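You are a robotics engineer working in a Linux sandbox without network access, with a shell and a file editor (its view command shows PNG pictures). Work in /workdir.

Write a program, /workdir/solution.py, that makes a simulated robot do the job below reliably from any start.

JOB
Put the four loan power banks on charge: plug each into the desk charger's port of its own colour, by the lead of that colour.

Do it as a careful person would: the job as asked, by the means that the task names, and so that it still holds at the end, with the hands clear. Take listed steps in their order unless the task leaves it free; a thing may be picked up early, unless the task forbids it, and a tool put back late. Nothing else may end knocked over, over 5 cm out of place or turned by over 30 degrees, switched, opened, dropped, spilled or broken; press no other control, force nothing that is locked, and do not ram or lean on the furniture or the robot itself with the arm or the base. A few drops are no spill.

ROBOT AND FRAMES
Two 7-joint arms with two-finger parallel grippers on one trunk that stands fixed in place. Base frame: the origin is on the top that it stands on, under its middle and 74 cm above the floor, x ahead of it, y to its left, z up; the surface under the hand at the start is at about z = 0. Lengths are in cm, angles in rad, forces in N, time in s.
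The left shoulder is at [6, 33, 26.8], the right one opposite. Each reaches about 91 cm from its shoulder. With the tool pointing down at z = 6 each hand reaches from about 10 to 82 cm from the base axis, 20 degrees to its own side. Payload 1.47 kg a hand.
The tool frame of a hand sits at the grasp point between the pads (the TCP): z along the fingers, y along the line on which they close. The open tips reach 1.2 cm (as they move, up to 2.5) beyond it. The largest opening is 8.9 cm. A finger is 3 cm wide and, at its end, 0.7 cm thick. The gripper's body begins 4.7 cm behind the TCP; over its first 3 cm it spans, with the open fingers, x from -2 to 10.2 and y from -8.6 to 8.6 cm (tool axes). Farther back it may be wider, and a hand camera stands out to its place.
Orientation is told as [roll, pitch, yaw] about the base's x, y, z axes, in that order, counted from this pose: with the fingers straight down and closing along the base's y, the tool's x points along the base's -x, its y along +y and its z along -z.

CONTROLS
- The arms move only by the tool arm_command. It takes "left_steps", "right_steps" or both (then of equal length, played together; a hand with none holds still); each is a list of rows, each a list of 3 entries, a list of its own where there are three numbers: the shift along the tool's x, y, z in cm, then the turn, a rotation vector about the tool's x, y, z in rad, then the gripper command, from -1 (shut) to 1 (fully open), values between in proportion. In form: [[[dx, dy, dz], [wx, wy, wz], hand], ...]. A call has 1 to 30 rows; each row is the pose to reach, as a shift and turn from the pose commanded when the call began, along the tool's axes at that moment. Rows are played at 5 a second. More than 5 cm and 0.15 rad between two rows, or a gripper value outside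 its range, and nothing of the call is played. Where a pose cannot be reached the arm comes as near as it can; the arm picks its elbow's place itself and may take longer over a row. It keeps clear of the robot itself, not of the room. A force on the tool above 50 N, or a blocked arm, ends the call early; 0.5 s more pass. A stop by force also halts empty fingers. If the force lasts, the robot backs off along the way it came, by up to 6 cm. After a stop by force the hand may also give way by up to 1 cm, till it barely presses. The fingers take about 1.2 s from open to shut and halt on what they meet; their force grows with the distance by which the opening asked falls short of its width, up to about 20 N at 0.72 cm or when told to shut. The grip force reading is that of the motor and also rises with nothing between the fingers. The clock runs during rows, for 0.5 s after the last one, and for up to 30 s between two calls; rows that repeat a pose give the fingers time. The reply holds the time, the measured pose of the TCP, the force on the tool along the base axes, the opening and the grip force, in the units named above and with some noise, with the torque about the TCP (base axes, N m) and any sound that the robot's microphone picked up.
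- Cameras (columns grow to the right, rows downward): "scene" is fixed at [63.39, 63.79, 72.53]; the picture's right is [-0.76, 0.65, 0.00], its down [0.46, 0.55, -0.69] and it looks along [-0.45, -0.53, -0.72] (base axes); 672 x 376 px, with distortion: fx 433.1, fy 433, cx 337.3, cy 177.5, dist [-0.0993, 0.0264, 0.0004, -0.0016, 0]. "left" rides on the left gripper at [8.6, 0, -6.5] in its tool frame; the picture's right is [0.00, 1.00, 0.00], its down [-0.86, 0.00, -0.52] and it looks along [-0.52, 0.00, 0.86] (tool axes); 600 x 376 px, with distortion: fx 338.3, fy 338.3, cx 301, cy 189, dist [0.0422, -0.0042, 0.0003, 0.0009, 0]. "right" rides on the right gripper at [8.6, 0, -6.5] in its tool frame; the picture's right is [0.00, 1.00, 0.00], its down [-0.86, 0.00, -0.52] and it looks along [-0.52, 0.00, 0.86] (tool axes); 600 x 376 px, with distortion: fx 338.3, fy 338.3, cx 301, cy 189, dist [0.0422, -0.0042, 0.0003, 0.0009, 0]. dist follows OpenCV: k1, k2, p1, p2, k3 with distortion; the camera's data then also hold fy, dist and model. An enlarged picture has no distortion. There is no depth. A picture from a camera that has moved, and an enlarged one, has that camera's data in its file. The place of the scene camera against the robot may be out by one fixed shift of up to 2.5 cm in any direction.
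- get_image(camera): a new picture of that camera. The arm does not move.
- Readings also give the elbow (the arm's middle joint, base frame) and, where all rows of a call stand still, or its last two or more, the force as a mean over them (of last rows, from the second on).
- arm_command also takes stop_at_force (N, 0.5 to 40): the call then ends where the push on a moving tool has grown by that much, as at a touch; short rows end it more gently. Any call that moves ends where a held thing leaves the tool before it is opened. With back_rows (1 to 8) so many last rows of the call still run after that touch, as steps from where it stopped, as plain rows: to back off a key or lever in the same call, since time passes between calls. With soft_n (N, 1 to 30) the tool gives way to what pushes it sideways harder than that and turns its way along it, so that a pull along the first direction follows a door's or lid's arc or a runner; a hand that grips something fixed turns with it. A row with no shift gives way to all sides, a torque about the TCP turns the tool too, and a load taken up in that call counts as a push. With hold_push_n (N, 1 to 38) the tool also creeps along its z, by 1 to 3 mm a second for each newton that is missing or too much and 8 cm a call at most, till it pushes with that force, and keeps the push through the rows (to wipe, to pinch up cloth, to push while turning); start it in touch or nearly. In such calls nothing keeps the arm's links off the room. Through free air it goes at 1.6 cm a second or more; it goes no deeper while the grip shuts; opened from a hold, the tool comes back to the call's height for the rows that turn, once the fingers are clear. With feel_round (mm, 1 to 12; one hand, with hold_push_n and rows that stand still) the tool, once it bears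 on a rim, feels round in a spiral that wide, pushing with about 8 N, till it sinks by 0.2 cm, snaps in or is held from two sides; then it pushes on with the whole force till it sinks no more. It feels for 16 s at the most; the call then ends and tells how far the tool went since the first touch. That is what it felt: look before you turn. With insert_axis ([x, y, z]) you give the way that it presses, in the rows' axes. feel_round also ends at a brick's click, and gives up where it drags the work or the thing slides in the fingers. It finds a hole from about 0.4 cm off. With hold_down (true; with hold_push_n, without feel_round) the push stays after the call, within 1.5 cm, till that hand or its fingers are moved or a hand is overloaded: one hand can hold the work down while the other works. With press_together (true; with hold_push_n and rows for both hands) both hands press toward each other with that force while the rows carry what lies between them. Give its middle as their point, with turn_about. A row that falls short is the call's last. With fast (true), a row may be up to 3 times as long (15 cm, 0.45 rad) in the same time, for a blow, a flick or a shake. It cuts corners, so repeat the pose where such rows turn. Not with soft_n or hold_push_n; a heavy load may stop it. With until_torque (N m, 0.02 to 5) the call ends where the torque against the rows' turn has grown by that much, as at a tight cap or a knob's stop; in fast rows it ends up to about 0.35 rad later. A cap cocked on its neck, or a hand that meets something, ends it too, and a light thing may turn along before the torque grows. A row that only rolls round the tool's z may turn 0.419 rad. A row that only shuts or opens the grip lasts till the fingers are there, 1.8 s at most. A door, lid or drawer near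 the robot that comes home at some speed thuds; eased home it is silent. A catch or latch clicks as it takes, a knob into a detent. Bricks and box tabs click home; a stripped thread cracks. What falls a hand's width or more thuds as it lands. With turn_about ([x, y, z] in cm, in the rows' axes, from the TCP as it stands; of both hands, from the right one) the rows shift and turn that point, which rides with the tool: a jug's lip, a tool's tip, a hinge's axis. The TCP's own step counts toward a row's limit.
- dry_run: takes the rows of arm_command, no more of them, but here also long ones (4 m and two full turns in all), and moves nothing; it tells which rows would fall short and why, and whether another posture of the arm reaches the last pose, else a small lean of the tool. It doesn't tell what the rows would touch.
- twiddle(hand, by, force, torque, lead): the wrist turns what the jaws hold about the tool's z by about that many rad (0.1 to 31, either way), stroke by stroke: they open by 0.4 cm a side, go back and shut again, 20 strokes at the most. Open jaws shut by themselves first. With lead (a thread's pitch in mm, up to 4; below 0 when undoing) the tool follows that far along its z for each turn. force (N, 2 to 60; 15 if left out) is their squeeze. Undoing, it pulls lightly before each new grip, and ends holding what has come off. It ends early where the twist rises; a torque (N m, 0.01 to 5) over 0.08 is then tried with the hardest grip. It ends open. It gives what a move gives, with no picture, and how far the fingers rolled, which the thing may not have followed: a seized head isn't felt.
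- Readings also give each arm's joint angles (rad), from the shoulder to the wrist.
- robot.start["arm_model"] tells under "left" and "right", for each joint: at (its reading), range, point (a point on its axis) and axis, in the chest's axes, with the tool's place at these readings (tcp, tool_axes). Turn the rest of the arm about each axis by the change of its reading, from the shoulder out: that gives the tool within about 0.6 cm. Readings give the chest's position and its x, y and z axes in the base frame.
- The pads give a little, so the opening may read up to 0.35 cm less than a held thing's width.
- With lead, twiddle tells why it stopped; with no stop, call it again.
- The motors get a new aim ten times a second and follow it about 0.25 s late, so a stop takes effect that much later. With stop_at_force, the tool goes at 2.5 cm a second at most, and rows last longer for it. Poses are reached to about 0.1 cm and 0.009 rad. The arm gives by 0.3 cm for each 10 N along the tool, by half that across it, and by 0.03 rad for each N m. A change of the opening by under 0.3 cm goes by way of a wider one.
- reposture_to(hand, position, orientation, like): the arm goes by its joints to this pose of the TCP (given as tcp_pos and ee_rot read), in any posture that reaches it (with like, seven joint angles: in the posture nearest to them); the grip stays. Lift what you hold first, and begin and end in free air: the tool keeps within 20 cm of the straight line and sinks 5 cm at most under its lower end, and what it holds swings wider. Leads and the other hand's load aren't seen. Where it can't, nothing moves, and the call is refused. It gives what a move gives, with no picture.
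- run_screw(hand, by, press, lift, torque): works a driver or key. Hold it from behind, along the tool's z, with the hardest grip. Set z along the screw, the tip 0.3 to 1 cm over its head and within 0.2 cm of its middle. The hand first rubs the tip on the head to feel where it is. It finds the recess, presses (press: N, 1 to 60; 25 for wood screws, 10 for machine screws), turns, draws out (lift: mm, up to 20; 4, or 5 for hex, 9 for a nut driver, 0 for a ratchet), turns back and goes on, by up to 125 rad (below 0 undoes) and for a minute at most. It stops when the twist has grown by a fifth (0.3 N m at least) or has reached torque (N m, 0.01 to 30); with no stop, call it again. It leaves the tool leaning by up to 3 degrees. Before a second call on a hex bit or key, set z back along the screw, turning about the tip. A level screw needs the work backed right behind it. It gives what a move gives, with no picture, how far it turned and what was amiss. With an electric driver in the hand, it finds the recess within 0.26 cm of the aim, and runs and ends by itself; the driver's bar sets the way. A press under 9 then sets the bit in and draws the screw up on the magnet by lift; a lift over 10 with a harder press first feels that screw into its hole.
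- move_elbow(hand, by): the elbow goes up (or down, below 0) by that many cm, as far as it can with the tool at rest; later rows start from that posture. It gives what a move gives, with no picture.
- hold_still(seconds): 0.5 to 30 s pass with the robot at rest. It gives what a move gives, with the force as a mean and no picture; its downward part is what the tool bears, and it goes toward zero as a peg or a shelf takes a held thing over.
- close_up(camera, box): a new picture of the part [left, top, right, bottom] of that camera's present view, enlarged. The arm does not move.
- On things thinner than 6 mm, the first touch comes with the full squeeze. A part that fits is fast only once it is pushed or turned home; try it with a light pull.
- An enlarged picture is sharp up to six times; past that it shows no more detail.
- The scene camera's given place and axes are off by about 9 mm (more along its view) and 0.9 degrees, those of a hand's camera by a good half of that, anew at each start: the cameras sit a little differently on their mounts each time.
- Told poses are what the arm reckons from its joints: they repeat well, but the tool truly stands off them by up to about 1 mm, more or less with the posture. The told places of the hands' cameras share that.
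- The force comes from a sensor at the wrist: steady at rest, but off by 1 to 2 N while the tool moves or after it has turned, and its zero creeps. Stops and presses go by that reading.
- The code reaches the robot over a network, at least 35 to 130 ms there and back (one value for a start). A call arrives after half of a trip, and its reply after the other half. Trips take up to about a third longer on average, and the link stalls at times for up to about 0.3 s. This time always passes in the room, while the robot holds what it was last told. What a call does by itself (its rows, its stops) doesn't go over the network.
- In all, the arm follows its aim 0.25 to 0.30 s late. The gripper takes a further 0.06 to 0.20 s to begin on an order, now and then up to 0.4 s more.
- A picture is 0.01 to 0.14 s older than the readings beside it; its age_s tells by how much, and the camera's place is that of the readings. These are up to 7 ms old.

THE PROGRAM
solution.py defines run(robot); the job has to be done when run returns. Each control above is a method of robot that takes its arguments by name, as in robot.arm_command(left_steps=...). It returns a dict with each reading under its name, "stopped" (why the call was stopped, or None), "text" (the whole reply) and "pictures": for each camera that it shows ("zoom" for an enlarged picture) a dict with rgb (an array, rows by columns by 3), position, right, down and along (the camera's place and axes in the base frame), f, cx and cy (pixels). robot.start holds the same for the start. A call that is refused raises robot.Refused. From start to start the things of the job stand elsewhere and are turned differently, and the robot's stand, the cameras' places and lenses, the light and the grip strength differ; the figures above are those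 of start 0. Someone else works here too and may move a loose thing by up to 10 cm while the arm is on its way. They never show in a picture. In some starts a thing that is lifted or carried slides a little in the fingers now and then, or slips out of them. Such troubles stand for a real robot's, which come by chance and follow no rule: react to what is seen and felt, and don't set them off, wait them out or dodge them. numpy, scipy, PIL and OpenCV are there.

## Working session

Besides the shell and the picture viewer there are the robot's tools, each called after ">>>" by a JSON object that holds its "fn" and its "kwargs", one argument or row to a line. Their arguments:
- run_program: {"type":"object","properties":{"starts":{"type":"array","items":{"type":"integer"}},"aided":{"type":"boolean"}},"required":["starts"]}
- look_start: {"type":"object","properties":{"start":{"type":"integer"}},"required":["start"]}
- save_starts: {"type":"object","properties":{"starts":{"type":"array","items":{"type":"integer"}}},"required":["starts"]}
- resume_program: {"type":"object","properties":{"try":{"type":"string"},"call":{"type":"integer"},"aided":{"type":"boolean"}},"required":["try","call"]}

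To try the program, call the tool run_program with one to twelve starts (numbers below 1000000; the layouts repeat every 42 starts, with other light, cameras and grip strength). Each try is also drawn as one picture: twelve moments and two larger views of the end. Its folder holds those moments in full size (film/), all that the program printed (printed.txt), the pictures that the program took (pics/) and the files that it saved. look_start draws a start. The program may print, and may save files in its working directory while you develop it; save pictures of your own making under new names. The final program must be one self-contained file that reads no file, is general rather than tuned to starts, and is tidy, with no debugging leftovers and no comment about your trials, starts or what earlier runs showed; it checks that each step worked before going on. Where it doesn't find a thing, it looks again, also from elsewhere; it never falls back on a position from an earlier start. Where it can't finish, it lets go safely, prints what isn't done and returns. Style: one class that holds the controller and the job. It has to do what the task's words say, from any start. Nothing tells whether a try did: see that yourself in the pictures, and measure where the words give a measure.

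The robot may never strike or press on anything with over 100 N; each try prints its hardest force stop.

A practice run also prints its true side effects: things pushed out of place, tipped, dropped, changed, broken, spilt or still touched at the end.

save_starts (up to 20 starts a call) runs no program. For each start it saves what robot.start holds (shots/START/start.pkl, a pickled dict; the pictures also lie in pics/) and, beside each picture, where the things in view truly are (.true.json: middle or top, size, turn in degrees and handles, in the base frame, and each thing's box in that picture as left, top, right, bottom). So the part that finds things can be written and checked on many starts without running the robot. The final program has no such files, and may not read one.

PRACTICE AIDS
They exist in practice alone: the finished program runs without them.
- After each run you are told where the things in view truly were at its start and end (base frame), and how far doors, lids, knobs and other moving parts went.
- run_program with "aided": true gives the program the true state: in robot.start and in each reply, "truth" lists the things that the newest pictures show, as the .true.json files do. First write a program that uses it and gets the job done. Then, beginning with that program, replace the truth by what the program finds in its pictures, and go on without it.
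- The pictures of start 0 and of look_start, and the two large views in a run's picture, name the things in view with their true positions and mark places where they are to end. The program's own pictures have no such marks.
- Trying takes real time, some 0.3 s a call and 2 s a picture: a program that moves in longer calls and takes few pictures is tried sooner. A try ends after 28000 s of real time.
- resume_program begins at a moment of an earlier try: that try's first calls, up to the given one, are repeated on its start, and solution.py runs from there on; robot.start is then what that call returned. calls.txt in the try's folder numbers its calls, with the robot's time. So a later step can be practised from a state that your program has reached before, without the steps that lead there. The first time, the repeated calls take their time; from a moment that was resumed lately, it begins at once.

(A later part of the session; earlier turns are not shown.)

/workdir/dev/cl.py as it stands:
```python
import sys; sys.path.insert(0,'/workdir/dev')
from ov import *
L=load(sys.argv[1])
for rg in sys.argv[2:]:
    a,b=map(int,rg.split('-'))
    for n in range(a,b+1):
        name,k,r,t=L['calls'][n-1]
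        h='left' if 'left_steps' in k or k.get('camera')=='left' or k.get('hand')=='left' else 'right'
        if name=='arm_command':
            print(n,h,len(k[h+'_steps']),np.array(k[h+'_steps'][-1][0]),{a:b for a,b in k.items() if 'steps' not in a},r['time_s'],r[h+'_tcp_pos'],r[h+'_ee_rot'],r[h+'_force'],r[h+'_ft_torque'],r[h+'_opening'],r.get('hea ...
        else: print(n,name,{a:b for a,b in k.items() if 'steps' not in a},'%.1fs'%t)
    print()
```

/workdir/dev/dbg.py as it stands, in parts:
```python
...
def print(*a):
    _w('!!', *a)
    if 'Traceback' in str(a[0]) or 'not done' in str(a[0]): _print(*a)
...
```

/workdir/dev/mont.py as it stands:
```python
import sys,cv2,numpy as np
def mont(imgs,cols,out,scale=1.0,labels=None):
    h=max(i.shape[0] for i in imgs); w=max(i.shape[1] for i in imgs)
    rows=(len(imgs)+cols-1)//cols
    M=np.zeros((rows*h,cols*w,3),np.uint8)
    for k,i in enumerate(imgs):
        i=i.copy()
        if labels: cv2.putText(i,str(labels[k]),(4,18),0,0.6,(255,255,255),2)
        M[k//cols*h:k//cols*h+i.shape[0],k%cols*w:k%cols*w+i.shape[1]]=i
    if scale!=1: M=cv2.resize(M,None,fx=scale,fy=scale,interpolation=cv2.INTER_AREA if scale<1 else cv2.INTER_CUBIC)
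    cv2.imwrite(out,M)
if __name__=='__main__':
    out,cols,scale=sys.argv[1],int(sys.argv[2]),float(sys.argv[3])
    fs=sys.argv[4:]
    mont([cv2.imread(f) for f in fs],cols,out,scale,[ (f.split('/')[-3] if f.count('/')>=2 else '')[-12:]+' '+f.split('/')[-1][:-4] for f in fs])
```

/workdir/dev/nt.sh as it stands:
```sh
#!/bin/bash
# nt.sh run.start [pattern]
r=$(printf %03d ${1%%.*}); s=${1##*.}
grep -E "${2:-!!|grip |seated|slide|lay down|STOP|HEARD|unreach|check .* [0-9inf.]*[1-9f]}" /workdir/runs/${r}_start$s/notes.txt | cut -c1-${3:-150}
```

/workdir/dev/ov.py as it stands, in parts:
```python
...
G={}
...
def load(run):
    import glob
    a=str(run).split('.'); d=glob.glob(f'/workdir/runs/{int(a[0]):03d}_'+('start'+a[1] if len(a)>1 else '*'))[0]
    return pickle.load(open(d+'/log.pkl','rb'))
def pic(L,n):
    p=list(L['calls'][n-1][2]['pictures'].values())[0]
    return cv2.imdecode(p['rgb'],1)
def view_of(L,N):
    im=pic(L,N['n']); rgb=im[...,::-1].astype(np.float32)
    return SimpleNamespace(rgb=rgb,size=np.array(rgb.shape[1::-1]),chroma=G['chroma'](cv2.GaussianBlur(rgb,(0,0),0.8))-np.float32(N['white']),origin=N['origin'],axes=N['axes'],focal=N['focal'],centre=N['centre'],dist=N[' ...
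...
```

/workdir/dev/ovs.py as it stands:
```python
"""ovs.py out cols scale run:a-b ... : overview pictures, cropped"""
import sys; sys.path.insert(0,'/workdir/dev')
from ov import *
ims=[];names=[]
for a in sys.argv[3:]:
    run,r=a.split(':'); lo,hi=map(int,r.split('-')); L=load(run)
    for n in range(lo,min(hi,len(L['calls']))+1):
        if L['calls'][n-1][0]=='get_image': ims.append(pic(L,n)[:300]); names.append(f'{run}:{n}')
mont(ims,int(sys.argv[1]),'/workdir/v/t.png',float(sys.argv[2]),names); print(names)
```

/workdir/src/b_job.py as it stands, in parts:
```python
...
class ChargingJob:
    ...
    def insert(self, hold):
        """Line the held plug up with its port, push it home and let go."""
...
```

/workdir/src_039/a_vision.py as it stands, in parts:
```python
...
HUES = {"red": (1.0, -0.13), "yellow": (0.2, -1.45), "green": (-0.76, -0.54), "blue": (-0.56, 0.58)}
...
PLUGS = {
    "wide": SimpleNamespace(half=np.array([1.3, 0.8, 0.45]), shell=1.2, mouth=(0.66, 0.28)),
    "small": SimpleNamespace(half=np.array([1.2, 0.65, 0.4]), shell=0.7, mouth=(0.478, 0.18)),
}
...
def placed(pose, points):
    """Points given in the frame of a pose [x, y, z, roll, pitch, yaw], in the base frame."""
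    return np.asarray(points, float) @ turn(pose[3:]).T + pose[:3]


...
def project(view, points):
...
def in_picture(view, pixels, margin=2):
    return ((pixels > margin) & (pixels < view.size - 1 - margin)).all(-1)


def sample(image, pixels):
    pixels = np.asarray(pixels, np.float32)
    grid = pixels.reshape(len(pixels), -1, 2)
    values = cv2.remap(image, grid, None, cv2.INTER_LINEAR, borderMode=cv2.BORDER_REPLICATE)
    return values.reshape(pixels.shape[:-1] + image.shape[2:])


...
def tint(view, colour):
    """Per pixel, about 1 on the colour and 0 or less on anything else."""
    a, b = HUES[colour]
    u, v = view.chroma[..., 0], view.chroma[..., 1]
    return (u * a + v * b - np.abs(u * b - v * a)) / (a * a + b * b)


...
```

```bash
cd /workdir && python3 dev/cl.py 41.316724 155-163 | cut -c1-200;  python3 dev/cl.py 41.316724 353-362 | cut -c1-200; python3 - <<'E'
import sys; sys.path.insert(0,'/workdir/dev')
from ov import *
L=load('41.316724')
for n in (160,161,358,359): print(n,L['calls'][n-1][2]['stopped'])
for n in (159,160,161,162,163,330,355,356,357,358,359,360,361,384):
    print(n,[ {k:v for k,v in T.items() if k in('centre','yaw','tilt','size')} for T in L['calls'][n-1][2].get('truth',[]) if T['name']=='small yellow plug'][:1])
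E
python3 dev/ov.py 41.316724 "(hold|port|check) yellow small" v/t.png 3 0.7; grep -l "does not sit flush" runs/0[1-4]*/notes.txt
```

```text
155 right 23 [22.989 22.631 -3.774] {} 182.8 [37.37, 14.62, 6.41] [0.0, -0.017, 0.0] [-1.0, -0.3, -0.9] [0.04, -0.14, -0.01] 1.28   26.5s
156 close_up {'camera': 'right', 'box': [208, 215, 418, 346]} 1.8s
157 right 3 [-1.355 -0.101  0.107] {} 184.2 [38.69, 14.53, 6.4] [0.002, -0.037, 0.002] [-1.5, -0.4, -0.8] [0.04, -0.2, -0.01] 1.28   5.3s
158 close_up {'camera': 'right', 'box': [263, 309, 363, 372]} 1.8s
159 right 2 [-0.625 -0.028  0.009] {} 185.4 [39.36, 14.5, 6.4] [0.004, -0.037, 0.002] [-1.6, -0.6, -1.1] [0.06, -0.19, -0.02] 1.28   3.7s
160 right 17 [-2.319 -0.001  0.083] {'stop_at_force': 18} 188.6 [40.16, 14.54, 6.35] [0.004, -0.031, 0.005] [1.6, 2.1, -1.2] [0.05, 0.02, 0.05] 1.28  stopped in row 13 (right hand): the force on the t
161 right 15 [-2.093 -0.001  0.075] {'stop_at_force': 26} 191.8 [40.3, 14.53, 6.19] [-0.002, -0.021, 0.005] [0.5, 1.7, -4.4] [0.01, 0.08, 0.06] 1.28 snap stopped in row 13 (right hand): the force on t
162 right 2 [0. 0. 0.] {} 193.7 [40.29, 14.52, 6.17] [-0.002, -0.023, 0.001] [0.0, -0.8, -0.1] [0.0, 0.0, -0.01] 2.04   6.0s
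163 right 7 [-0.007  0.009 -9.639] {} 195.7 [39.95, 14.47, 16.07] [-0.004, -0.037, 0.002] [0.2, -0.2, -0.1] [0.04, 0.03, 0.0] 2.08   6.9s

353 reposture_to {'hand': 'left', 'position': [40.199318368677886, 14.495203066625264, 16.0], 'orientation': [0.0, 0.0, 0.002119561805468795], 'like': [0.49597425465003514, -0.3, -0.0, 2.2, -0.0, 1.2,
354 left 3 [-0.009 -0.1    4.98 ] {} 447.7 [40.19, 14.44, 11.03] [0.0, 0.0, 0.007] [0.0, -0.1, 0.2] [0.01, 0.0, 0.0] 2.52   1.2s
355 left 3 [-0.003  0.017  2.778] {} 448.9 [40.22, 14.42, 8.34] [-0.002, -0.002, 0.007] [-0.3, -0.5, 0.1] [0.08, -0.04, 0.0] 2.52   1.1s
356 left 9 [0.007 0.024 1.833] {'stop_at_force': 4} 451.4 [40.23, 14.45, 6.47] [-0.002, -0.002, 0.007] [-0.1, 0.0, 0.3] [-0.02, -0.03, -0.01] 2.52   5.4s
357 left 2 [0. 0. 0.] {} 452.8 [40.24, 14.5, 6.46] [0.0, -0.002, 0.0] [0.9, 2.0, 0.1] [0.05, 0.02, 0.06] 1.28   3.8s
358 left 11 [-1.465  0.     0.   ] {'stop_at_force': 18} 454.9 [40.36, 14.5, 6.4] [0.0, 0.009, -0.005] [0.3, 1.3, 0.4] [-0.03, 0.02, 0.05] 1.28  stopped in row 8 (left hand): the force on the tool cha
359 left 14 [-1.93  0.    0.  ] {'stop_at_force': 26} 457.9 [40.54, 14.49, 6.26] [0.002, 0.018, -0.002] [0.8, -0.5, 0.2] [0.03, 0.09, 0.01] 1.24  stopped in row 12 (left hand): the force on the tool c
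360 left 2 [0. 0. 0.] {} 459.1 [40.52, 14.45, 6.46] [0.0, 0.005, -0.002] [-0.3, -1.8, -0.3] [-0.03, 0.03, -0.01] 2.04   3.5s
361 left 7 [ 0.25   0.    -9.569] {} 462.0 [40.32, 14.47, 15.94] [-0.001, 0.002, 0.0] [0.1, 0.0, 0.2] [0.0, 0.01, 0.01] 2.04   5.3s
362 reposture_to {'hand': 'left', 'position': [43.51075667993216, 3.0456200083371336, 29.196603782182915], 'orientation': [0.0, 0.3999999999999999, 0.25], 'like': [0.6738588602330529, -0.3, -0.0, 2.2,

160 stopped in row 13 (right hand): the force on the tool changed by as much as was asked; the commanded pose now lies on the row's line, as far along as the tool got
161 stopped in row 13 (right hand): the force on the tool changed by as much as was asked; the commanded pose now lies on the row's line, as far along as the tool got
358 stopped in row 8 (left hand): the force on the tool changed by as much as was asked; the commanded pose now lies on the row's line, as far along as the tool got
359 stopped in row 12 (left hand): the force on the tool changed by as much as was asked; the commanded pose now lies on the row's line, as far along as the tool got
159 [{'centre': [40.6, 14.5, 4.2], 'size': [1.3, 0.8, 3.1], 'yaw': -90.0, 'tilt': 92}]
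160 [{'centre': [41.4, 14.5, 4.2], 'size': [1.3, 0.8, 3.1], 'yaw': -90.0, 'tilt': 92}]
161 [{'centre': [41.5, 14.5, 4.1], 'size': [1.3, 0.8, 3.1], 'yaw': -90.0, 'tilt': 96}]
162 [{'centre': [41.5, 14.5, 4.0], 'size': [1.3, 0.8, 3.1], 'yaw': -90.0, 'tilt': 97}]
163 [{'centre': [41.5, 14.5, 4.0], 'size': [1.3, 0.8, 3.1], 'yaw': -89.0, 'tilt': 97}]
330 [{'centre': [41.5, 14.5, 4.0], 'size': [1.3, 0.8, 3.1], 'yaw': -89.0, 'tilt': 97}]
355 [{'centre': [41.5, 14.5, 4.0], 'size': [1.3, 0.8, 3.1], 'yaw': -89.0, 'tilt': 97}]
356 [{'centre': [41.5, 14.5, 4.0], 'size': [1.3, 0.8, 3.1], 'yaw': -88.0, 'tilt': 97}]
357 [{'centre': [41.5, 14.5, 4.0], 'size': [1.3, 0.8, 3.1], 'yaw': -90.0, 'tilt': 97}]
358 [{'centre': [41.5, 14.5, 4.0], 'size': [1.3, 0.8, 3.1], 'yaw': -90.0, 'tilt': 98}]
359 [{'centre': [41.6, 14.5, 3.9], 'size': [1.3, 0.8, 3.1], 'yaw': -90.0, 'tilt': 102}]
360 [{'centre': [41.5, 14.4, 4.0], 'size': [1.3, 0.8, 3.1], 'yaw': -84.0, 'tilt': 98}]
361 [{'centre': [41.5, 14.4, 4.1], 'size': [1.3, 0.8, 3.1], 'yaw': -84.0, 'tilt': 93}]
384 [{'centre': [41.5, 14.4, 4.1], 'size': [1.3, 0.8, 3.1], 'yaw': -84.0, 'tilt': 93}]
6
runs/023_start84/notes.txt
runs/024_start118/notes.txt
runs/024_start92/notes.txt
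runs/025_start128/notes.txt
runs/027_start150223/notes.txt
runs/041_start316724/notes.txt
```

View /workdir/v/t.png

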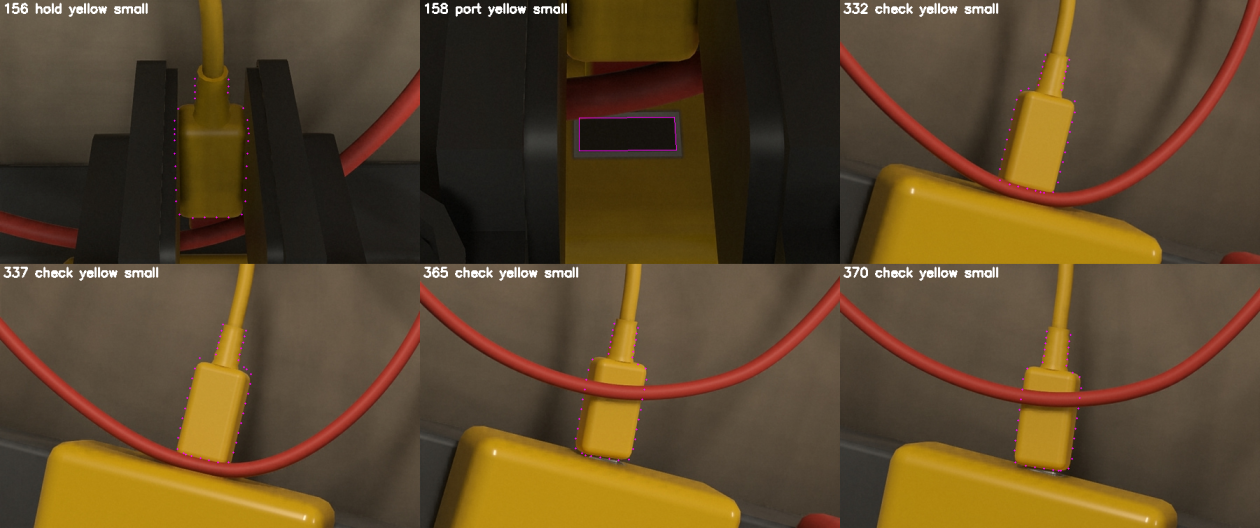

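```bash
cd /workdir && cat > dev/gap.py <<'E'
import sys,glob; sys.path.insert(0,'/workdir/dev')
from ov import *
globals().update({k:v for k,v in G.items() if not k.startswith('__')})
out=[];tot=0
for d in sorted(glob.glob('/workdir/runs/0*/log.pkl')):
    run=d.split('/')[3]
    if int(run[:3])<21: continue
    L=pickle.load(open(d,'rb')); txt=open(d.replace('log.pkl','notes.txt')).read().split('\n')
    for i,N in enumerate(L['notes']):
        if N['args'][0]!='port': continue
        tot+=1
        v,im=view_of(L,N); port,kind=N['port']; col=N['args'][1]
        xs=np.arange(-0.95-PLUGS[kind].shell,0.01,0.05)
        pts=placed(port,[[(x,y,0.3) for y in np.linspace(-.4,.4,5)] for x in xs])
        px=project(v,pts)
        sc={c:((sample(tint(v,c),px)>0.38)&in_picture(v,px)).sum()/5*0.05 for c in HUES if c!=col}
        c=max(sc,key=sc.get)
        if sc[c]>0.03:
            H=L['notes'][i-1]
            after=[re.sub(r'\[\d+ \d+s\] |\[.*\]','',l) for l in txt if re.match(r'\[(%d|%d) \d+s\] press'%(N['n']+2,N['n']+3),l)]
            chk=[l.split(kind)[1] for l in txt if f'check {col} {kind}' in l][:1]
            out.append((run,N['n'],col,kind,c,sc[c],after,chk,im,pic(L,H['n'])))
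pickle.dump(out,open('/tmp/gap.pkl','wb'))
print(tot,len(out))
for o in out: print(*o[:5],round(o[5],2),*o[6:8])
E
python3 dev/gap.py | cut -c1-190
```

```text
975 98
021_start10 139 yellow small red 0.23 ['press 18 0.393  ', 'press 26 0.719 snap '] [' 0.0 [ 0.035 -0.009  0.068 -0.012  0.001] 0.025']
021_start14 103 red wide yellow 0.24 ['press 18 1.291 snap '] [' 0.0 [ 0.005 -0.064  0.009 -0.003 -0.004] 0.012']
021_start14 270 green wide yellow 0.22 ['press 18 1.274 snap '] [' 0.0 [ 0.021 -0.017 -0.061 -0.01  -0.001] 0.011']
021_start2 157 yellow small red 0.62 ['press 18 0.828 snap '] [' 0.0 [ 0.032  0.055 -0.017 -0.019 -0.004] 0.031']
021_start31 132 red wide yellow 0.04 ['press 18 1.287 snap '] [' 0.0 [ 0.026 -0.061  0.059 -0.003 -0.001] 0.014']
021_start31 275 green wide red 0.35 ['press 18 1.242 snap '] [' 0.0 [ 0.046 -0.013  0.072 -0.014 -0.004] 0.019']
021_start35 130 yellow wide red 0.51 ['press 18 1.255 snap '] [' 0.0 [ 0.046  0.009  0.012 -0.03   0.008] 0.018']
021_start39 154 yellow small red 0.04 ['press 18 0.814 snap '] [' 0.0 [ 0.027  0.127 -0.038 -0.01  -0.003] 0.021']
021_start4 161 yellow small red 0.04 ['press 18 0.814 snap '] [' 0.0 [ 0.028  0.003 -0.001 -0.02  -0.001] 0.021']
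021_start4 303 blue wide red 0.15 ['press 18 1.084  ', 'press 26 1.276 snap '] [' 0.25 [-0.285 -0.153 -0.058  0.02   0.12 ] 0.019']
021_start4 442 blue wide red 0.44 ['press 18 1.251 popsnap '] [' 0.25 [-0.285 -0.153 -0.058  0.02   0.12 ] 0.019']
022_start59 281 blue wide green 0.25 ['press 18 1.221 snap '] [' 0.0 [ 0.047 -0.041  0.031 -0.033 -0.007] 0.019']
022_start60 159 yellow small red 0.17 ['press 18 0.822 snap '] [' 0.0 [ 0.042 -0.037  0.013 -0.007 -0.001] 0.026']
022_start60 242 green wide yellow 0.21 ['press 18 1.22 snap '] [' 0.0 [ 0.044 -0.013  0.092 -0.019 -0.003] 0.02']
022_start61 98 red wide yellow 0.18 ['press 18 1.256 snap '] [' 0.0 [ 0.011  0.007  0.099 -0.006  0.001] 0.032']
022_start62 126 yellow wide red 0.36 ['press 18 1.264 snap '] [' 0.0 [ 0.035  0.085 -0.041 -0.022  0.005] 0.012']
022_start69 153 yellow small red 0.33 ['press 18 0.884 snap '] [' 0.0 [ 0.036 -0.015  0.014  0.004  0.004] 0.024']
022_start72 400 blue small green 0.08 ['press 18 0.835 popsnap '] [' 0.0 [ 0.027 -0.073 -0.052 -0.075  0.   ] 0.028']
022_start74 162 yellow small red 0.2 ['press 18 0.819 snap '] [' 0.0 [ 0.023  0.033  0.002 -0.009  0.002] 0.022']
023_start31 187 yellow wide red 0.22 ['press 18 1.273 snap '] [' 0.0 [ 0.047 -0.004  0.092 -0.027  0.005] 0.019']
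023_start31 244 green wide red 0.68 ['press 18 1.261 snap '] [' 0.0 [ 0.035 -0.01  -0.018 -0.016 -0.002] 0.013']
023_start4 160 yellow small red 0.06 ['press 18 0.835 snap '] [' 0.0 [ 0.033 -0.023 -0.034 -0.016  0.   ] 0.022']
023_start4 300 blue wide red 0.34 ['press 18 1.233 snap '] [' 0.0 [ 0.023 -0.071 -0.049 -0.019  0.002] 0.015']
023_start61 98 red wide yellow 0.1 ['press 18 1.198 snap '] [' 0.0 [ 0.004  0.017  0.09  -0.005 -0.004] 0.017']
023_start61 509 blue small yellow 0.38 ['press 18 0.833 snap '] [' 0.0 [ 0.03  -0.069  0.025 -0.034  0.012] 0.031']
023_start76 407 blue small green 0.09 ['press 18 0.721 snap '] [' 0.0 [ 0.014  0.099  0.037  0.009 -0.003] 0.032']
023_start78 331 blue wide yellow 0.14 ['press 18 1.175 snap '] [' 0.0 [-0.063 -0.034 -0.009 -0.041 -0.009] 0.016']
023_start82 331 blue wide red 0.23 ['press 18 1.161 snap ', 'press 26 1.311 snap '] [' 0.0 [ 0.059 -0.148 -0.063 -0.04  -0.006] 0.02']
023_start83 302 green small yellow 0.05 ['press 18 1.021 snap '] [' 0.0 [ 0.052 -0.037 -0.135 -0.008 -0.001] 0.022']
023_start84 99 red wide yellow 0.7 ['press 18 1.213 snap '] [' 0.0 [ 0.02  -0.021  0.013 -0.009 -0.005] 0.013']
023_start84 212 green wide yellow 0.1 ['press 18 1.283 snap '] [' 0.0 [ 0.027  0.021 -0.051 -0.011 -0.002] 0.011']
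024_start103 127 yellow small red 0.18 ['press 18 0.723 snap '] [' 0.0 [ 0.026  0.103  0.009 -0.017 -0.001] 0.021']
024_start105 129 yellow small red 0.3 ['press 18 0.674 snap '] [' 0.0 [ 0.029 -0.002 -0.018 -0.015 -0.002] 0.02']
024_start105 225 green wide red 0.5 ['press 18 1.062  ', 'press 26 1.299 snap '] [' 0.0 [ 0.04  -0.011 -0.043 -0.011 -0.003] 0.022']
024_start105 336 blue wide yellow 0.23 ['press 18 1.314 snap '] [' 0.0 [ 0.035 -0.075 -0.013 -0.027 -0.006] 0.026']
024_start112 162 yellow small red 0.07 ['press 18 0.614 snap ', 'press 26 0.614 snap '] [' 0.0 [ 0.018  0.094  0.02  -0.017 -0.003] 0.022']
024_start112 246 green wide yellow 0.27 ['press 18 1.26 snap '] [' 0.0 [ 0.031  0.019 -0.063 -0.009 -0.   ] 0.01']
024_start118 171 yellow wide red 0.44 ['press 18 -0.256  '] [' 0.0 [-0.013  0.053  0.098  0.007 -0.007] 0.021']
024_start118 178 yellow wide red 0.33 ['press 18 0.387  ', 'press 26 0.78  '] [' 0.0 [-0.013  0.053  0.098  0.007 -0.007] 0.021']
024_start118 214 yellow wide red 0.45 ['press 18 -0.284  '] [' 0.0 [-0.013  0.053  0.098  0.007 -0.007] 0.021']
024_start118 221 yellow wide red 0.39 ['press 18 1.491 snap '] [' 0.0 [-0.013  0.053  0.098  0.007 -0.007] 0.021']
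024_start46 160 yellow small red 0.14 ['press 18 0.818 snap '] [' 0.0 [ 0.036 -0.032  0.024  0.009  0.004] 0.027']
024_start87 141 yellow wide red 0.15 ['press 18 1.297 snap '] [' 0.0 [ 0.042  0.046  0.029 -0.016  0.005] 0.016']
024_start87 337 blue wide red 0.14 ['press 18 1.285 snap '] [' 0.0 [ 0.049 -0.052  0.02  -0.046 -0.007] 0.023']
024_start95 312 blue small yellow 0.17 ['press 18 0.757 snap '] [' 0.0 [ 0.035 -0.025 -0.003 -0.03   0.001] 0.035']
025_start159 210 yellow wide red 0.19 ['press 18 1.151 snap ', 'press 26 1.229 snap '] [' 0.0 [ 0.026  0.053  0.077 -0.03   0.005] 0.014']
027_start150223 294 red wide yellow 0.11 ['press 18 1.279 snap '] [' 0.0 [ 0.014 -0.011 -0.017 -0.005  0.   ] 0.012']
027_start150223 557 blue wide red 0.08 ['press 18 1.289 snap '] [' 0.0 [ 0.043 -0.004  0.007 -0.034 -0.006] 0.02']
027_start17388 159 yellow wide red 0.16 ['press 18 1.274 snap '] [' 0.0 [ 0.035  0.039  0.049 -0.029  0.005] 0.016']
027_start333777 141 yellow wide red 0.17 ['press 18 1.325 snap '] [' 0.0 [ 0.023  0.031  0.039 -0.015  0.004] 0.013']
027_start530071 160 red wide yellow 0.09 ['press 18 1.328 snap '] [' 0.0 [ 0.033  0.041 -0.024 -0.008  0.001] 0.014']
037_start308 103 red wide yellow 0.15 ['press 18 1.304 snap '] [' 0.0 [ 0.042 -0.038  0.019 -0.019  0.002] 0.016']
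037_start308 215 green wide yellow 0.18 ['press 18 1.293 snap '] [' 0.0 [ 0.021 -0.053 -0.022 -0.011 -0.002] 0.013']
037_start311 269 blue small yellow 0.18 ['press 18 0.774 snap '] [' 0.0 [ 0.032 -0.084 -0.049 -0.024  0.003] 0.033']
037_start315 226 green wide red 0.24 ['press 18 0.813  ', 'press 26 1.596 snap '] [' 0.0 [ 0.015  0.093  0.068 -0.009 -0.002] 0.015']
037_start315 335 blue wide yellow 0.06 ['press 18 1.351 snap '] [' 0.0 [ 0.014  0.033  0.082 -0.026 -0.003] 0.018']
037_start373 227 green wide yellow 0.22 ['press 18 1.225 snap '] [' 0.0 [ 0.033 -0.064 -0.035 -0.017 -0.003] 0.014']
037_start427 215 green wide red 0.21 ['press 18 0.105  '] [' 0.0 [ 0.064 -0.016 -0.069 -0.019 -0.006] 0.016']
037_start427 222 green wide red 0.31 ['press 18 1.309 snap '] [' 0.0 [ 0.064 -0.016 -0.069 -0.019 -0.006] 0.016']
037_start48302 166 yellow small red 0.73 ['press 18 0.425  ', 'press 26 0.492  '] [' 0.0 [-0.012 -0.006  0.002 -0.029  0.018] 0.03']
037_start48302 174 yellow small red 0.62 ['press 18 0.506  ', 'press 26 0.521  '] [' 0.0 [-0.012 -0.006  0.002 -0.029  0.018] 0.03']
037_start48302 182 yellow small red 0.64 ['press 18 0.083  '] [' 0.0 [-0.012 -0.006  0.002 -0.029  0.018] 0.03']
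037_start48302 189 yellow small red 0.64 ['press 18 0.439  ', 'press 26 0.86 snap '] [' 0.0 [-0.012 -0.006  0.002 -0.029  0.018] 0.03']
038_start326 166 yellow small red 0.22 ['press 18 0.871 snap '] [' 0.0 [ 0.024  0.056  0.01  -0.004 -0.   ] 0.026']
038_start327 159 yellow small red 0.21 ['press 18 0.854 snap '] [' 0.0 [ 0.034 -0.001  0.009 -0.014 -0.001] 0.023']
038_start334 134 yellow small red 0.21 ['press 18 0.771 snap '] [' 0.0 [ 0.034  0.055 -0.024 -0.014  0.001] 0.019']
038_start334 335 blue wide red 0.05 ['press 18 1.342 snap '] [' 0.0 [ 0.035 -0.014  0.056 -0.025 -0.006] 0.02']
038_start355 99 red wide yellow 0.12 ['press 18 1.253 snap '] [' 0.0 [ 0.033  0.043 -0.032 -0.016 -0.011] 0.014']
038_start355 129 yellow small red 0.12 ['press 18 0.103  '] [' 0.0 [ 0.03   0.091  0.011 -0.017  0.   ] 0.023']
038_start355 136 yellow small red 0.11 ['press 18 0.152  '] [' 0.0 [ 0.03   0.091  0.011 -0.017  0.   ] 0.023']
038_start355 143 yellow small red 0.12 ['press 18 0.043  '] [' 0.0 [ 0.03   0.091  0.011 -0.017  0.   ] 0.023']
038_start355 150 yellow small red 0.12 ['press 18 0.099  '] [' 0.0 [ 0.03   0.091  0.011 -0.017  0.   ] 0.023']
038_start355 157 yellow small red 0.1 ['press 18 0.086  '] [' 0.0 [ 0.03   0.091  0.011 -0.017  0.   ] 0.023']
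038_start355 164 yellow small red 0.14 ['press 18 0.78 snap '] [' 0.0 [ 0.03   0.091  0.011 -0.017  0.   ] 0.023']
038_start357 132 yellow small red 0.04 ['press 18 0.174  '] [' 0.0 [0.027 0.009 0.073 0.003 0.002] 0.026']
038_start357 139 yellow small red 0.29 ['press 18 0.074  '] [' 0.0 [0.027 0.009 0.073 0.003 0.002] 0.026']
038_start357 146 yellow small red 0.34 ['press 18 0.047  '] [' 0.0 [0.027 0.009 0.073 0.003 0.002] 0.026']
038_start357 153 yellow small red 0.34 ['press 18 0.107  '] [' 0.0 [0.027 0.009 0.073 0.003 0.002] 0.026']
038_start357 160 yellow small red 0.09 ['press 18 0.094  '] [' 0.0 [0.027 0.009 0.073 0.003 0.002] 0.026']
038_start357 167 yellow small red 0.17 ['press 18 0.784 snap '] [' 0.0 [0.027 0.009 0.073 0.003 0.002] 0.026']
038_start357 266 green wide red 0.07 ['press 18 1.025  ', 'press 26 1.259 snap '] [' 0.0 [ 0.029 -0.001 -0.017 -0.01   0.002] 0.017']
038_start357 377 blue wide yellow 0.04 ['press 18 1.184 snap '] [' 0.0 [ 0.029 -0.07  -0.002 -0.05  -0.003] 0.021']
038_start373 257 green wide yellow 0.23 ['press 18 1.247 snap '] [' 0.0 [ 0.047 -0.089 -0.132 -0.021 -0.004] 0.01']
038_start439 136 yellow small red 0.18 ['press 18 0.789 snap '] [' 0.0 [ 0.035  0.037 -0.023 -0.017 -0.003] 0.022']
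039_start355 134 yellow small red 0.12 ['press 18 0.771 snap '] [' 0.0 [ 0.036  0.086 -0.029 -0.027 -0.003] 0.022']
039_start357 129 yellow small red 0.05 ['press 18 0.848 snap '] [' 0.0 [ 0.024  0.033  0.041  0.015 -0.005] 0.024']
039_start357 226 green wide red 0.09 ['press 18 1.048  ', 'press 26 1.252 snap '] [' 0.0 [ 0.033  0.016 -0.01  -0.019 -0.001] 0.016']
039_start357 336 blue wide yellow 0.24 ['press 18 1.33 snap '] [' 0.0 [ 0.028  0.014  0.035 -0.03  -0.003] 0.022']
039_start376 133 yellow small red 0.25 ['press 18 0.744 snap '] [' 0.0 [ 0.045  0.023 -0.002 -0.013 -0.002] 0.022']
039_start381 141 yellow wide red 0.05 ['press 18 1.241 snap '] [' 0.0 [ 0.032  0.038 -0.013 -0.02   0.005] 0.016']
039_start387 185 yellow small red 0.32 ['press 18 0.789 snap '] [' 0.0 [ 0.024  0.016  0.006 -0.011 -0.001] 0.021']
039_start388 131 yellow small red 0.17 ['press 18 0.793 snap '] [' 0.0 [0.019 0.013 0.027 0.005 0.001] 0.029']
041_start123512 160 yellow small red 0.14 ['press 18 0.857 snap '] [' 0.0 [ 0.048 -0.016 -0.024  0.008 -0.002] 0.025']
041_start316724 158 yellow small red 0.69 ['press 18 0.426  ', 'press 26 0.544 snap '] [' 0.0 [-0.218  0.056 -0.126 -0.146  0.012] 0.03']
041_start316724 238 green small yellow 0.04 ['press 18 0.714 snap '] [' 0.0 [ 0.032 -0.024  0.019  0.007 -0.009] 0.023']
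041_start442278 274 blue wide yellow 0.18 ['press 18 1.301 snap '] [' 0.0 [ 0.044 -0.08   0.017 -0.037 -0.004] 0.02']
041_start754596 160 yellow wide red 0.09 ['press 18 1.247 snap '] [' 0.0 [ 0.027  0.049  0.045 -0.019  0.002] 0.014']
041_start792918 170 yellow wide red 0.39 ['press 18 1.143 snap ', 'press 26 1.725 snap '] [' 0.0 [ 0.034  0.049  0.029 -0.031  0.007] 0.017']
```

```bash
cd /workdir && python3 - <<'E'
import sys,pickle,cv2; sys.path.insert(0,'/workdir/dev')
from mont import mont
O=pickle.load(open('/tmp/gap.pkl','rb')); seen=set(); ims=[];ns=[]
for o in O:
    k=(o[0],o[2],o[3])
    if (o[5]>0.3 or k in(('021_start4','blue','wide'),('037_start315','green','wide'),('023_start78','blue','wide'))) and k not in seen:
        seen.add(k); ims+=[o[9],o[8]]; ns+=[f'{o[0][1:3]}.{o[0][9:]}:{o[1]}',f'{o[5]:.2f} presses {len(o[6])}']
mont(ims,6,'/workdir/v/t.png',0.4,ns)
E
```

```text
(no output)
```

View /workdir/v/t.png

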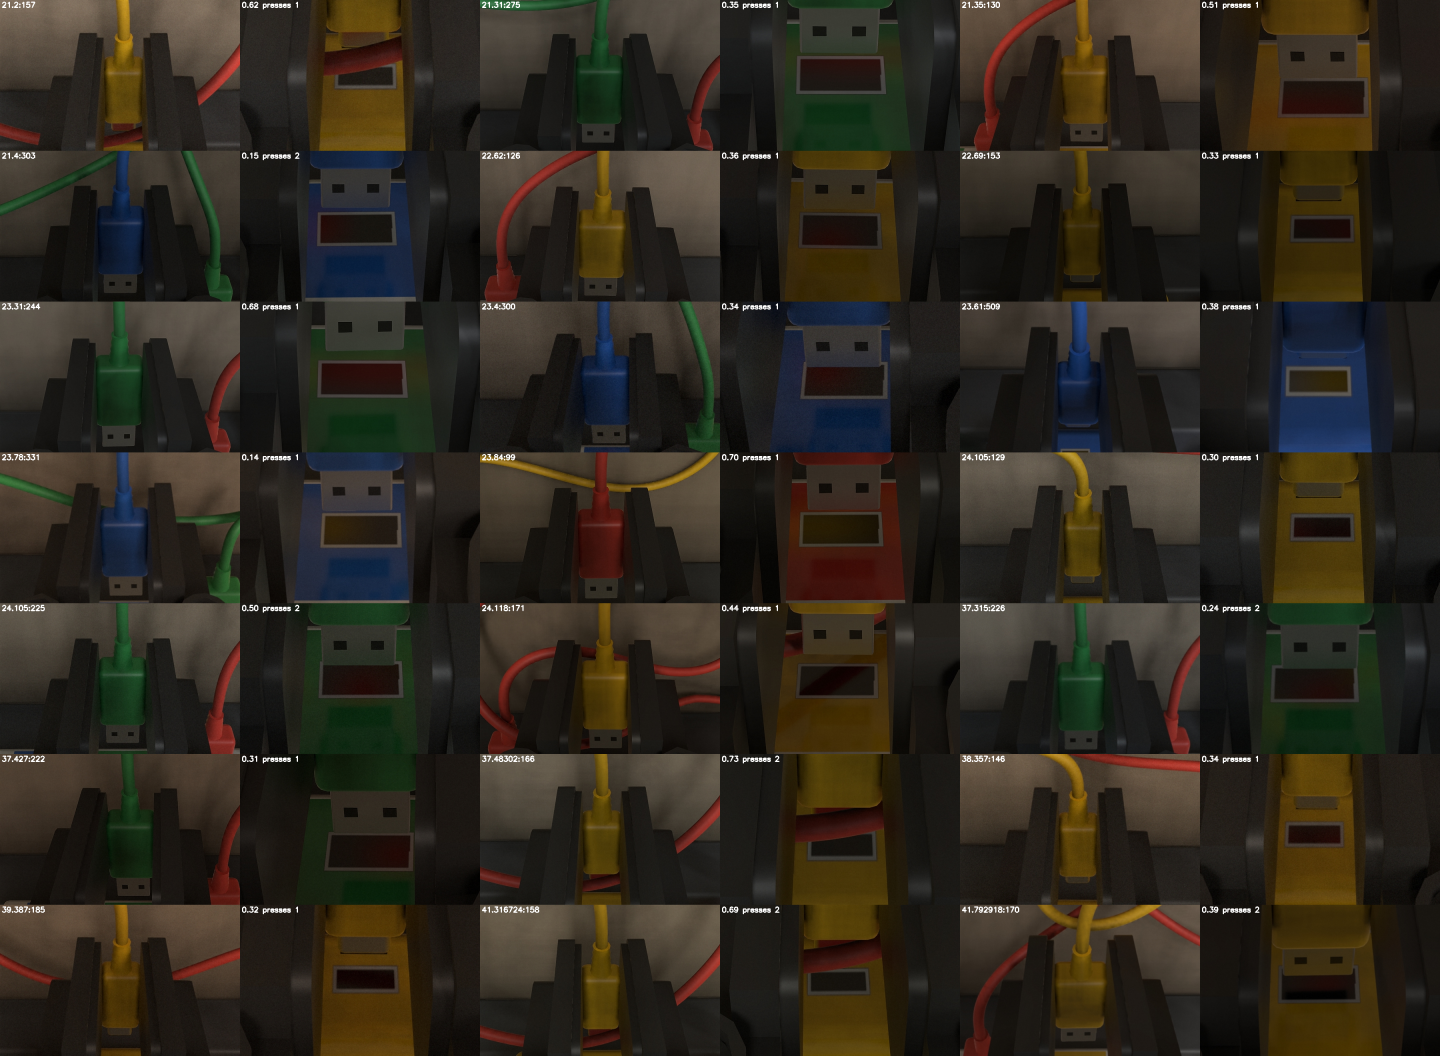

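```bash
cd /workdir && python3 dev/ovs.py 2 1.1 41.316724:106-175; ls runs/041_start316724/film; ls -d runs/*start2 runs/*start44 runs/*start86 runs/*start128 runs/*48302; dev/nt.sh 25.128 "(check|seated) yellow small|press|!!" | uniq | sed -n 1,20p
```

```text
['41.316724:110', '41.316724:140', '41.316724:166']
00_0s.png
01_25s.png
02_49s.png
03_72s.png
04_95s.png
05_122s.png
06_166s.png
07_207s.png
08_261s.png
09_322s.png
10_400s.png
11_476s.png
runs/021_start2
runs/025_start128
runs/026_start48302
runs/027_start48302
runs/037_start48302
[75 79s] !! attempt red failed: X-DROP 3/5
[136 159s] press 18 0.799 snap [-1.1, 0.6, 0.2]
[164 195s] press 18 1.321 snap [-1.5, 0.6, -0.1]
[194 238s] press 18 1.11 snap [5.4, 2.2, -3.4]
[195 241s] press 26 1.224 snap [-0.6, -0.2, -0.2]
[211 257s] !! X-SLIDE 0.37 0.0
[217 270s] !! attempt yellow failed: X-DROP 7/9
[244 301s] !! attempt yellow failed: the fingers do not get down far enough
[251 310s] !! X-MOVED [-1.284 -2.894]
[303 382s] !! attempt yellow failed: X-DROP 4/5
[358 468s] press 18 1.308 snap [-1.0, 0.2, -0.1]
[383 501s] press 18 0.762 snap [0.8, 0.5, -4.6]
[438 575s] !! attempt blue failed: X-DROP 12/12
[455 591s] !! X-SLIDE 0.00 1.2
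[458 598s] !! attempt blue failed: the fingers do not get down far enough
[475 614s] !! X-SLIDE 0.00 2.6
[478 621s] !! attempt blue failed: the fingers do not get down far enough
[515 660s] !! X-SLIDE 0.01 0.0
[521 672s] !! attempt blue failed: X-DROP 4/4
[578 749s] press 18 0.755 snap [-1.0, -0.1, -0.1]ls: cannot access 'runs/*start44': No such file or directory
ls: cannot access 'runs/*start86': No such file or directory
```

View /workdir/v/t.png

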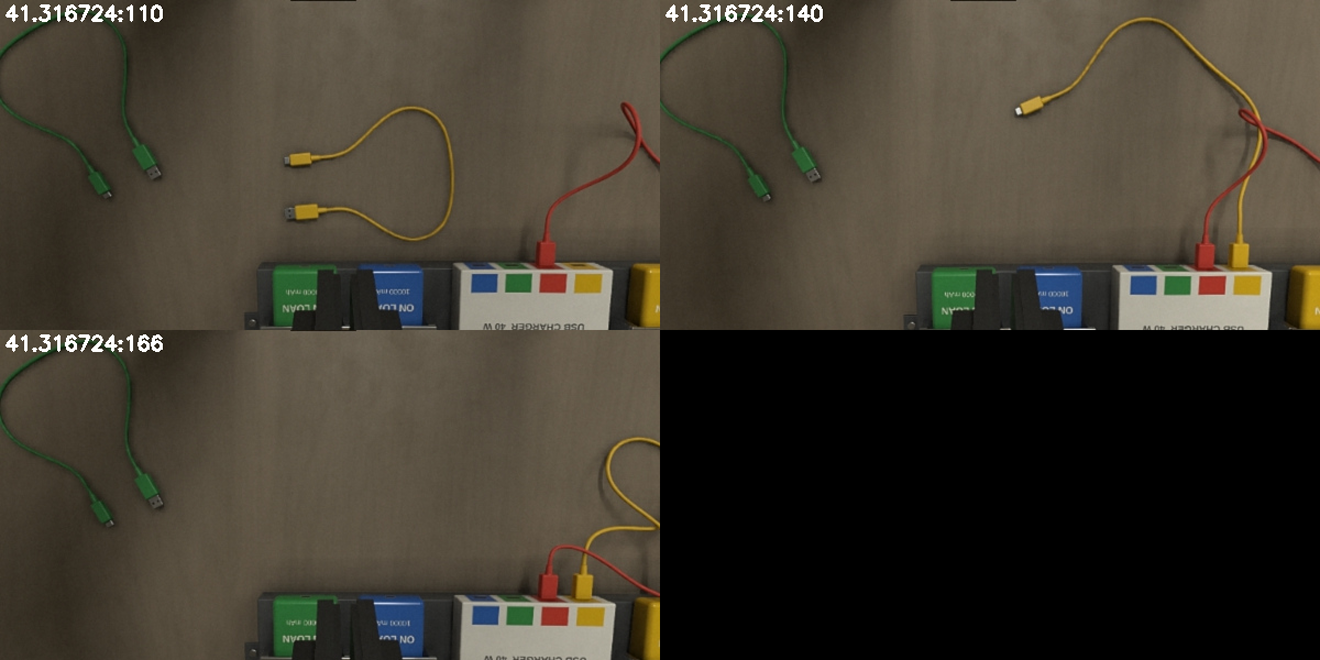

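```bash
cd /workdir && cat > dev/gap2.py <<'E'
import sys,glob; sys.path.insert(0,'/workdir/dev')
from ov import *
globals().update({k:v for k,v in G.items() if not k.startswith('__')})
out=[];tot=0
for d in sorted(glob.glob('/workdir/runs/0*/log.pkl')):
    run=d.split('/')[3]
    if int(run[:3])<21: continue
    L=pickle.load(open(d,'rb'))
    for i,N in enumerate(L['notes']):
        if N['args'][0]!='hold': continue
        tot+=1
        v,im=view_of(L,N); pose,kind=N['plug']; col=N['args'][1]
        ahead=PLUGS[kind].half[0]+np.arange(0,2,0.05)
        px=project(v,placed(pose,[[(x,y,0.3) for y in (-.45,0,.45)] for x in ahead]))
        sc={c:((sample(tint(v,c),px)>0.38)&in_picture(v,px)).sum(0) for c in HUES if c!=col}
        c=max(sc,key=lambda c:np.median(sc[c]))
        if np.median(sc[c])>0: out.append((run,N['n'],col,kind,c,sc[c],im))
print(tot,len(out))
for o in out: print(*o[:6])
mont([o[6] for o in out[:30]],6,'/workdir/v/t.png',0.4,[f'{o[0][1:3]}.{o[0][9:]}:{o[1]} {o[5]}' for o in out[:30]])
E
python3 dev/gap2.py | cut -c1-190
```

```text
999 12
021_start2 155 yellow small red [12 17 13]
022_start61 466 blue small green [28  9  8]
024_start118 176 yellow wide red [ 4 11  9]
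024_start118 184 yellow wide red [0 1 6]
024_start118 212 yellow wide red [ 3 11  9]
024_start118 219 yellow wide red [12  9  0]
025_start128 1063 yellow small red [ 0 12 12]
037_start48302 164 yellow small red [14 17 13]
037_start48302 172 yellow small red [13 19 13]
037_start48302 180 yellow small red [13 20 13]
037_start48302 187 yellow small red [13 20 14]
041_start316724 156 yellow small red [14 17 13]
```

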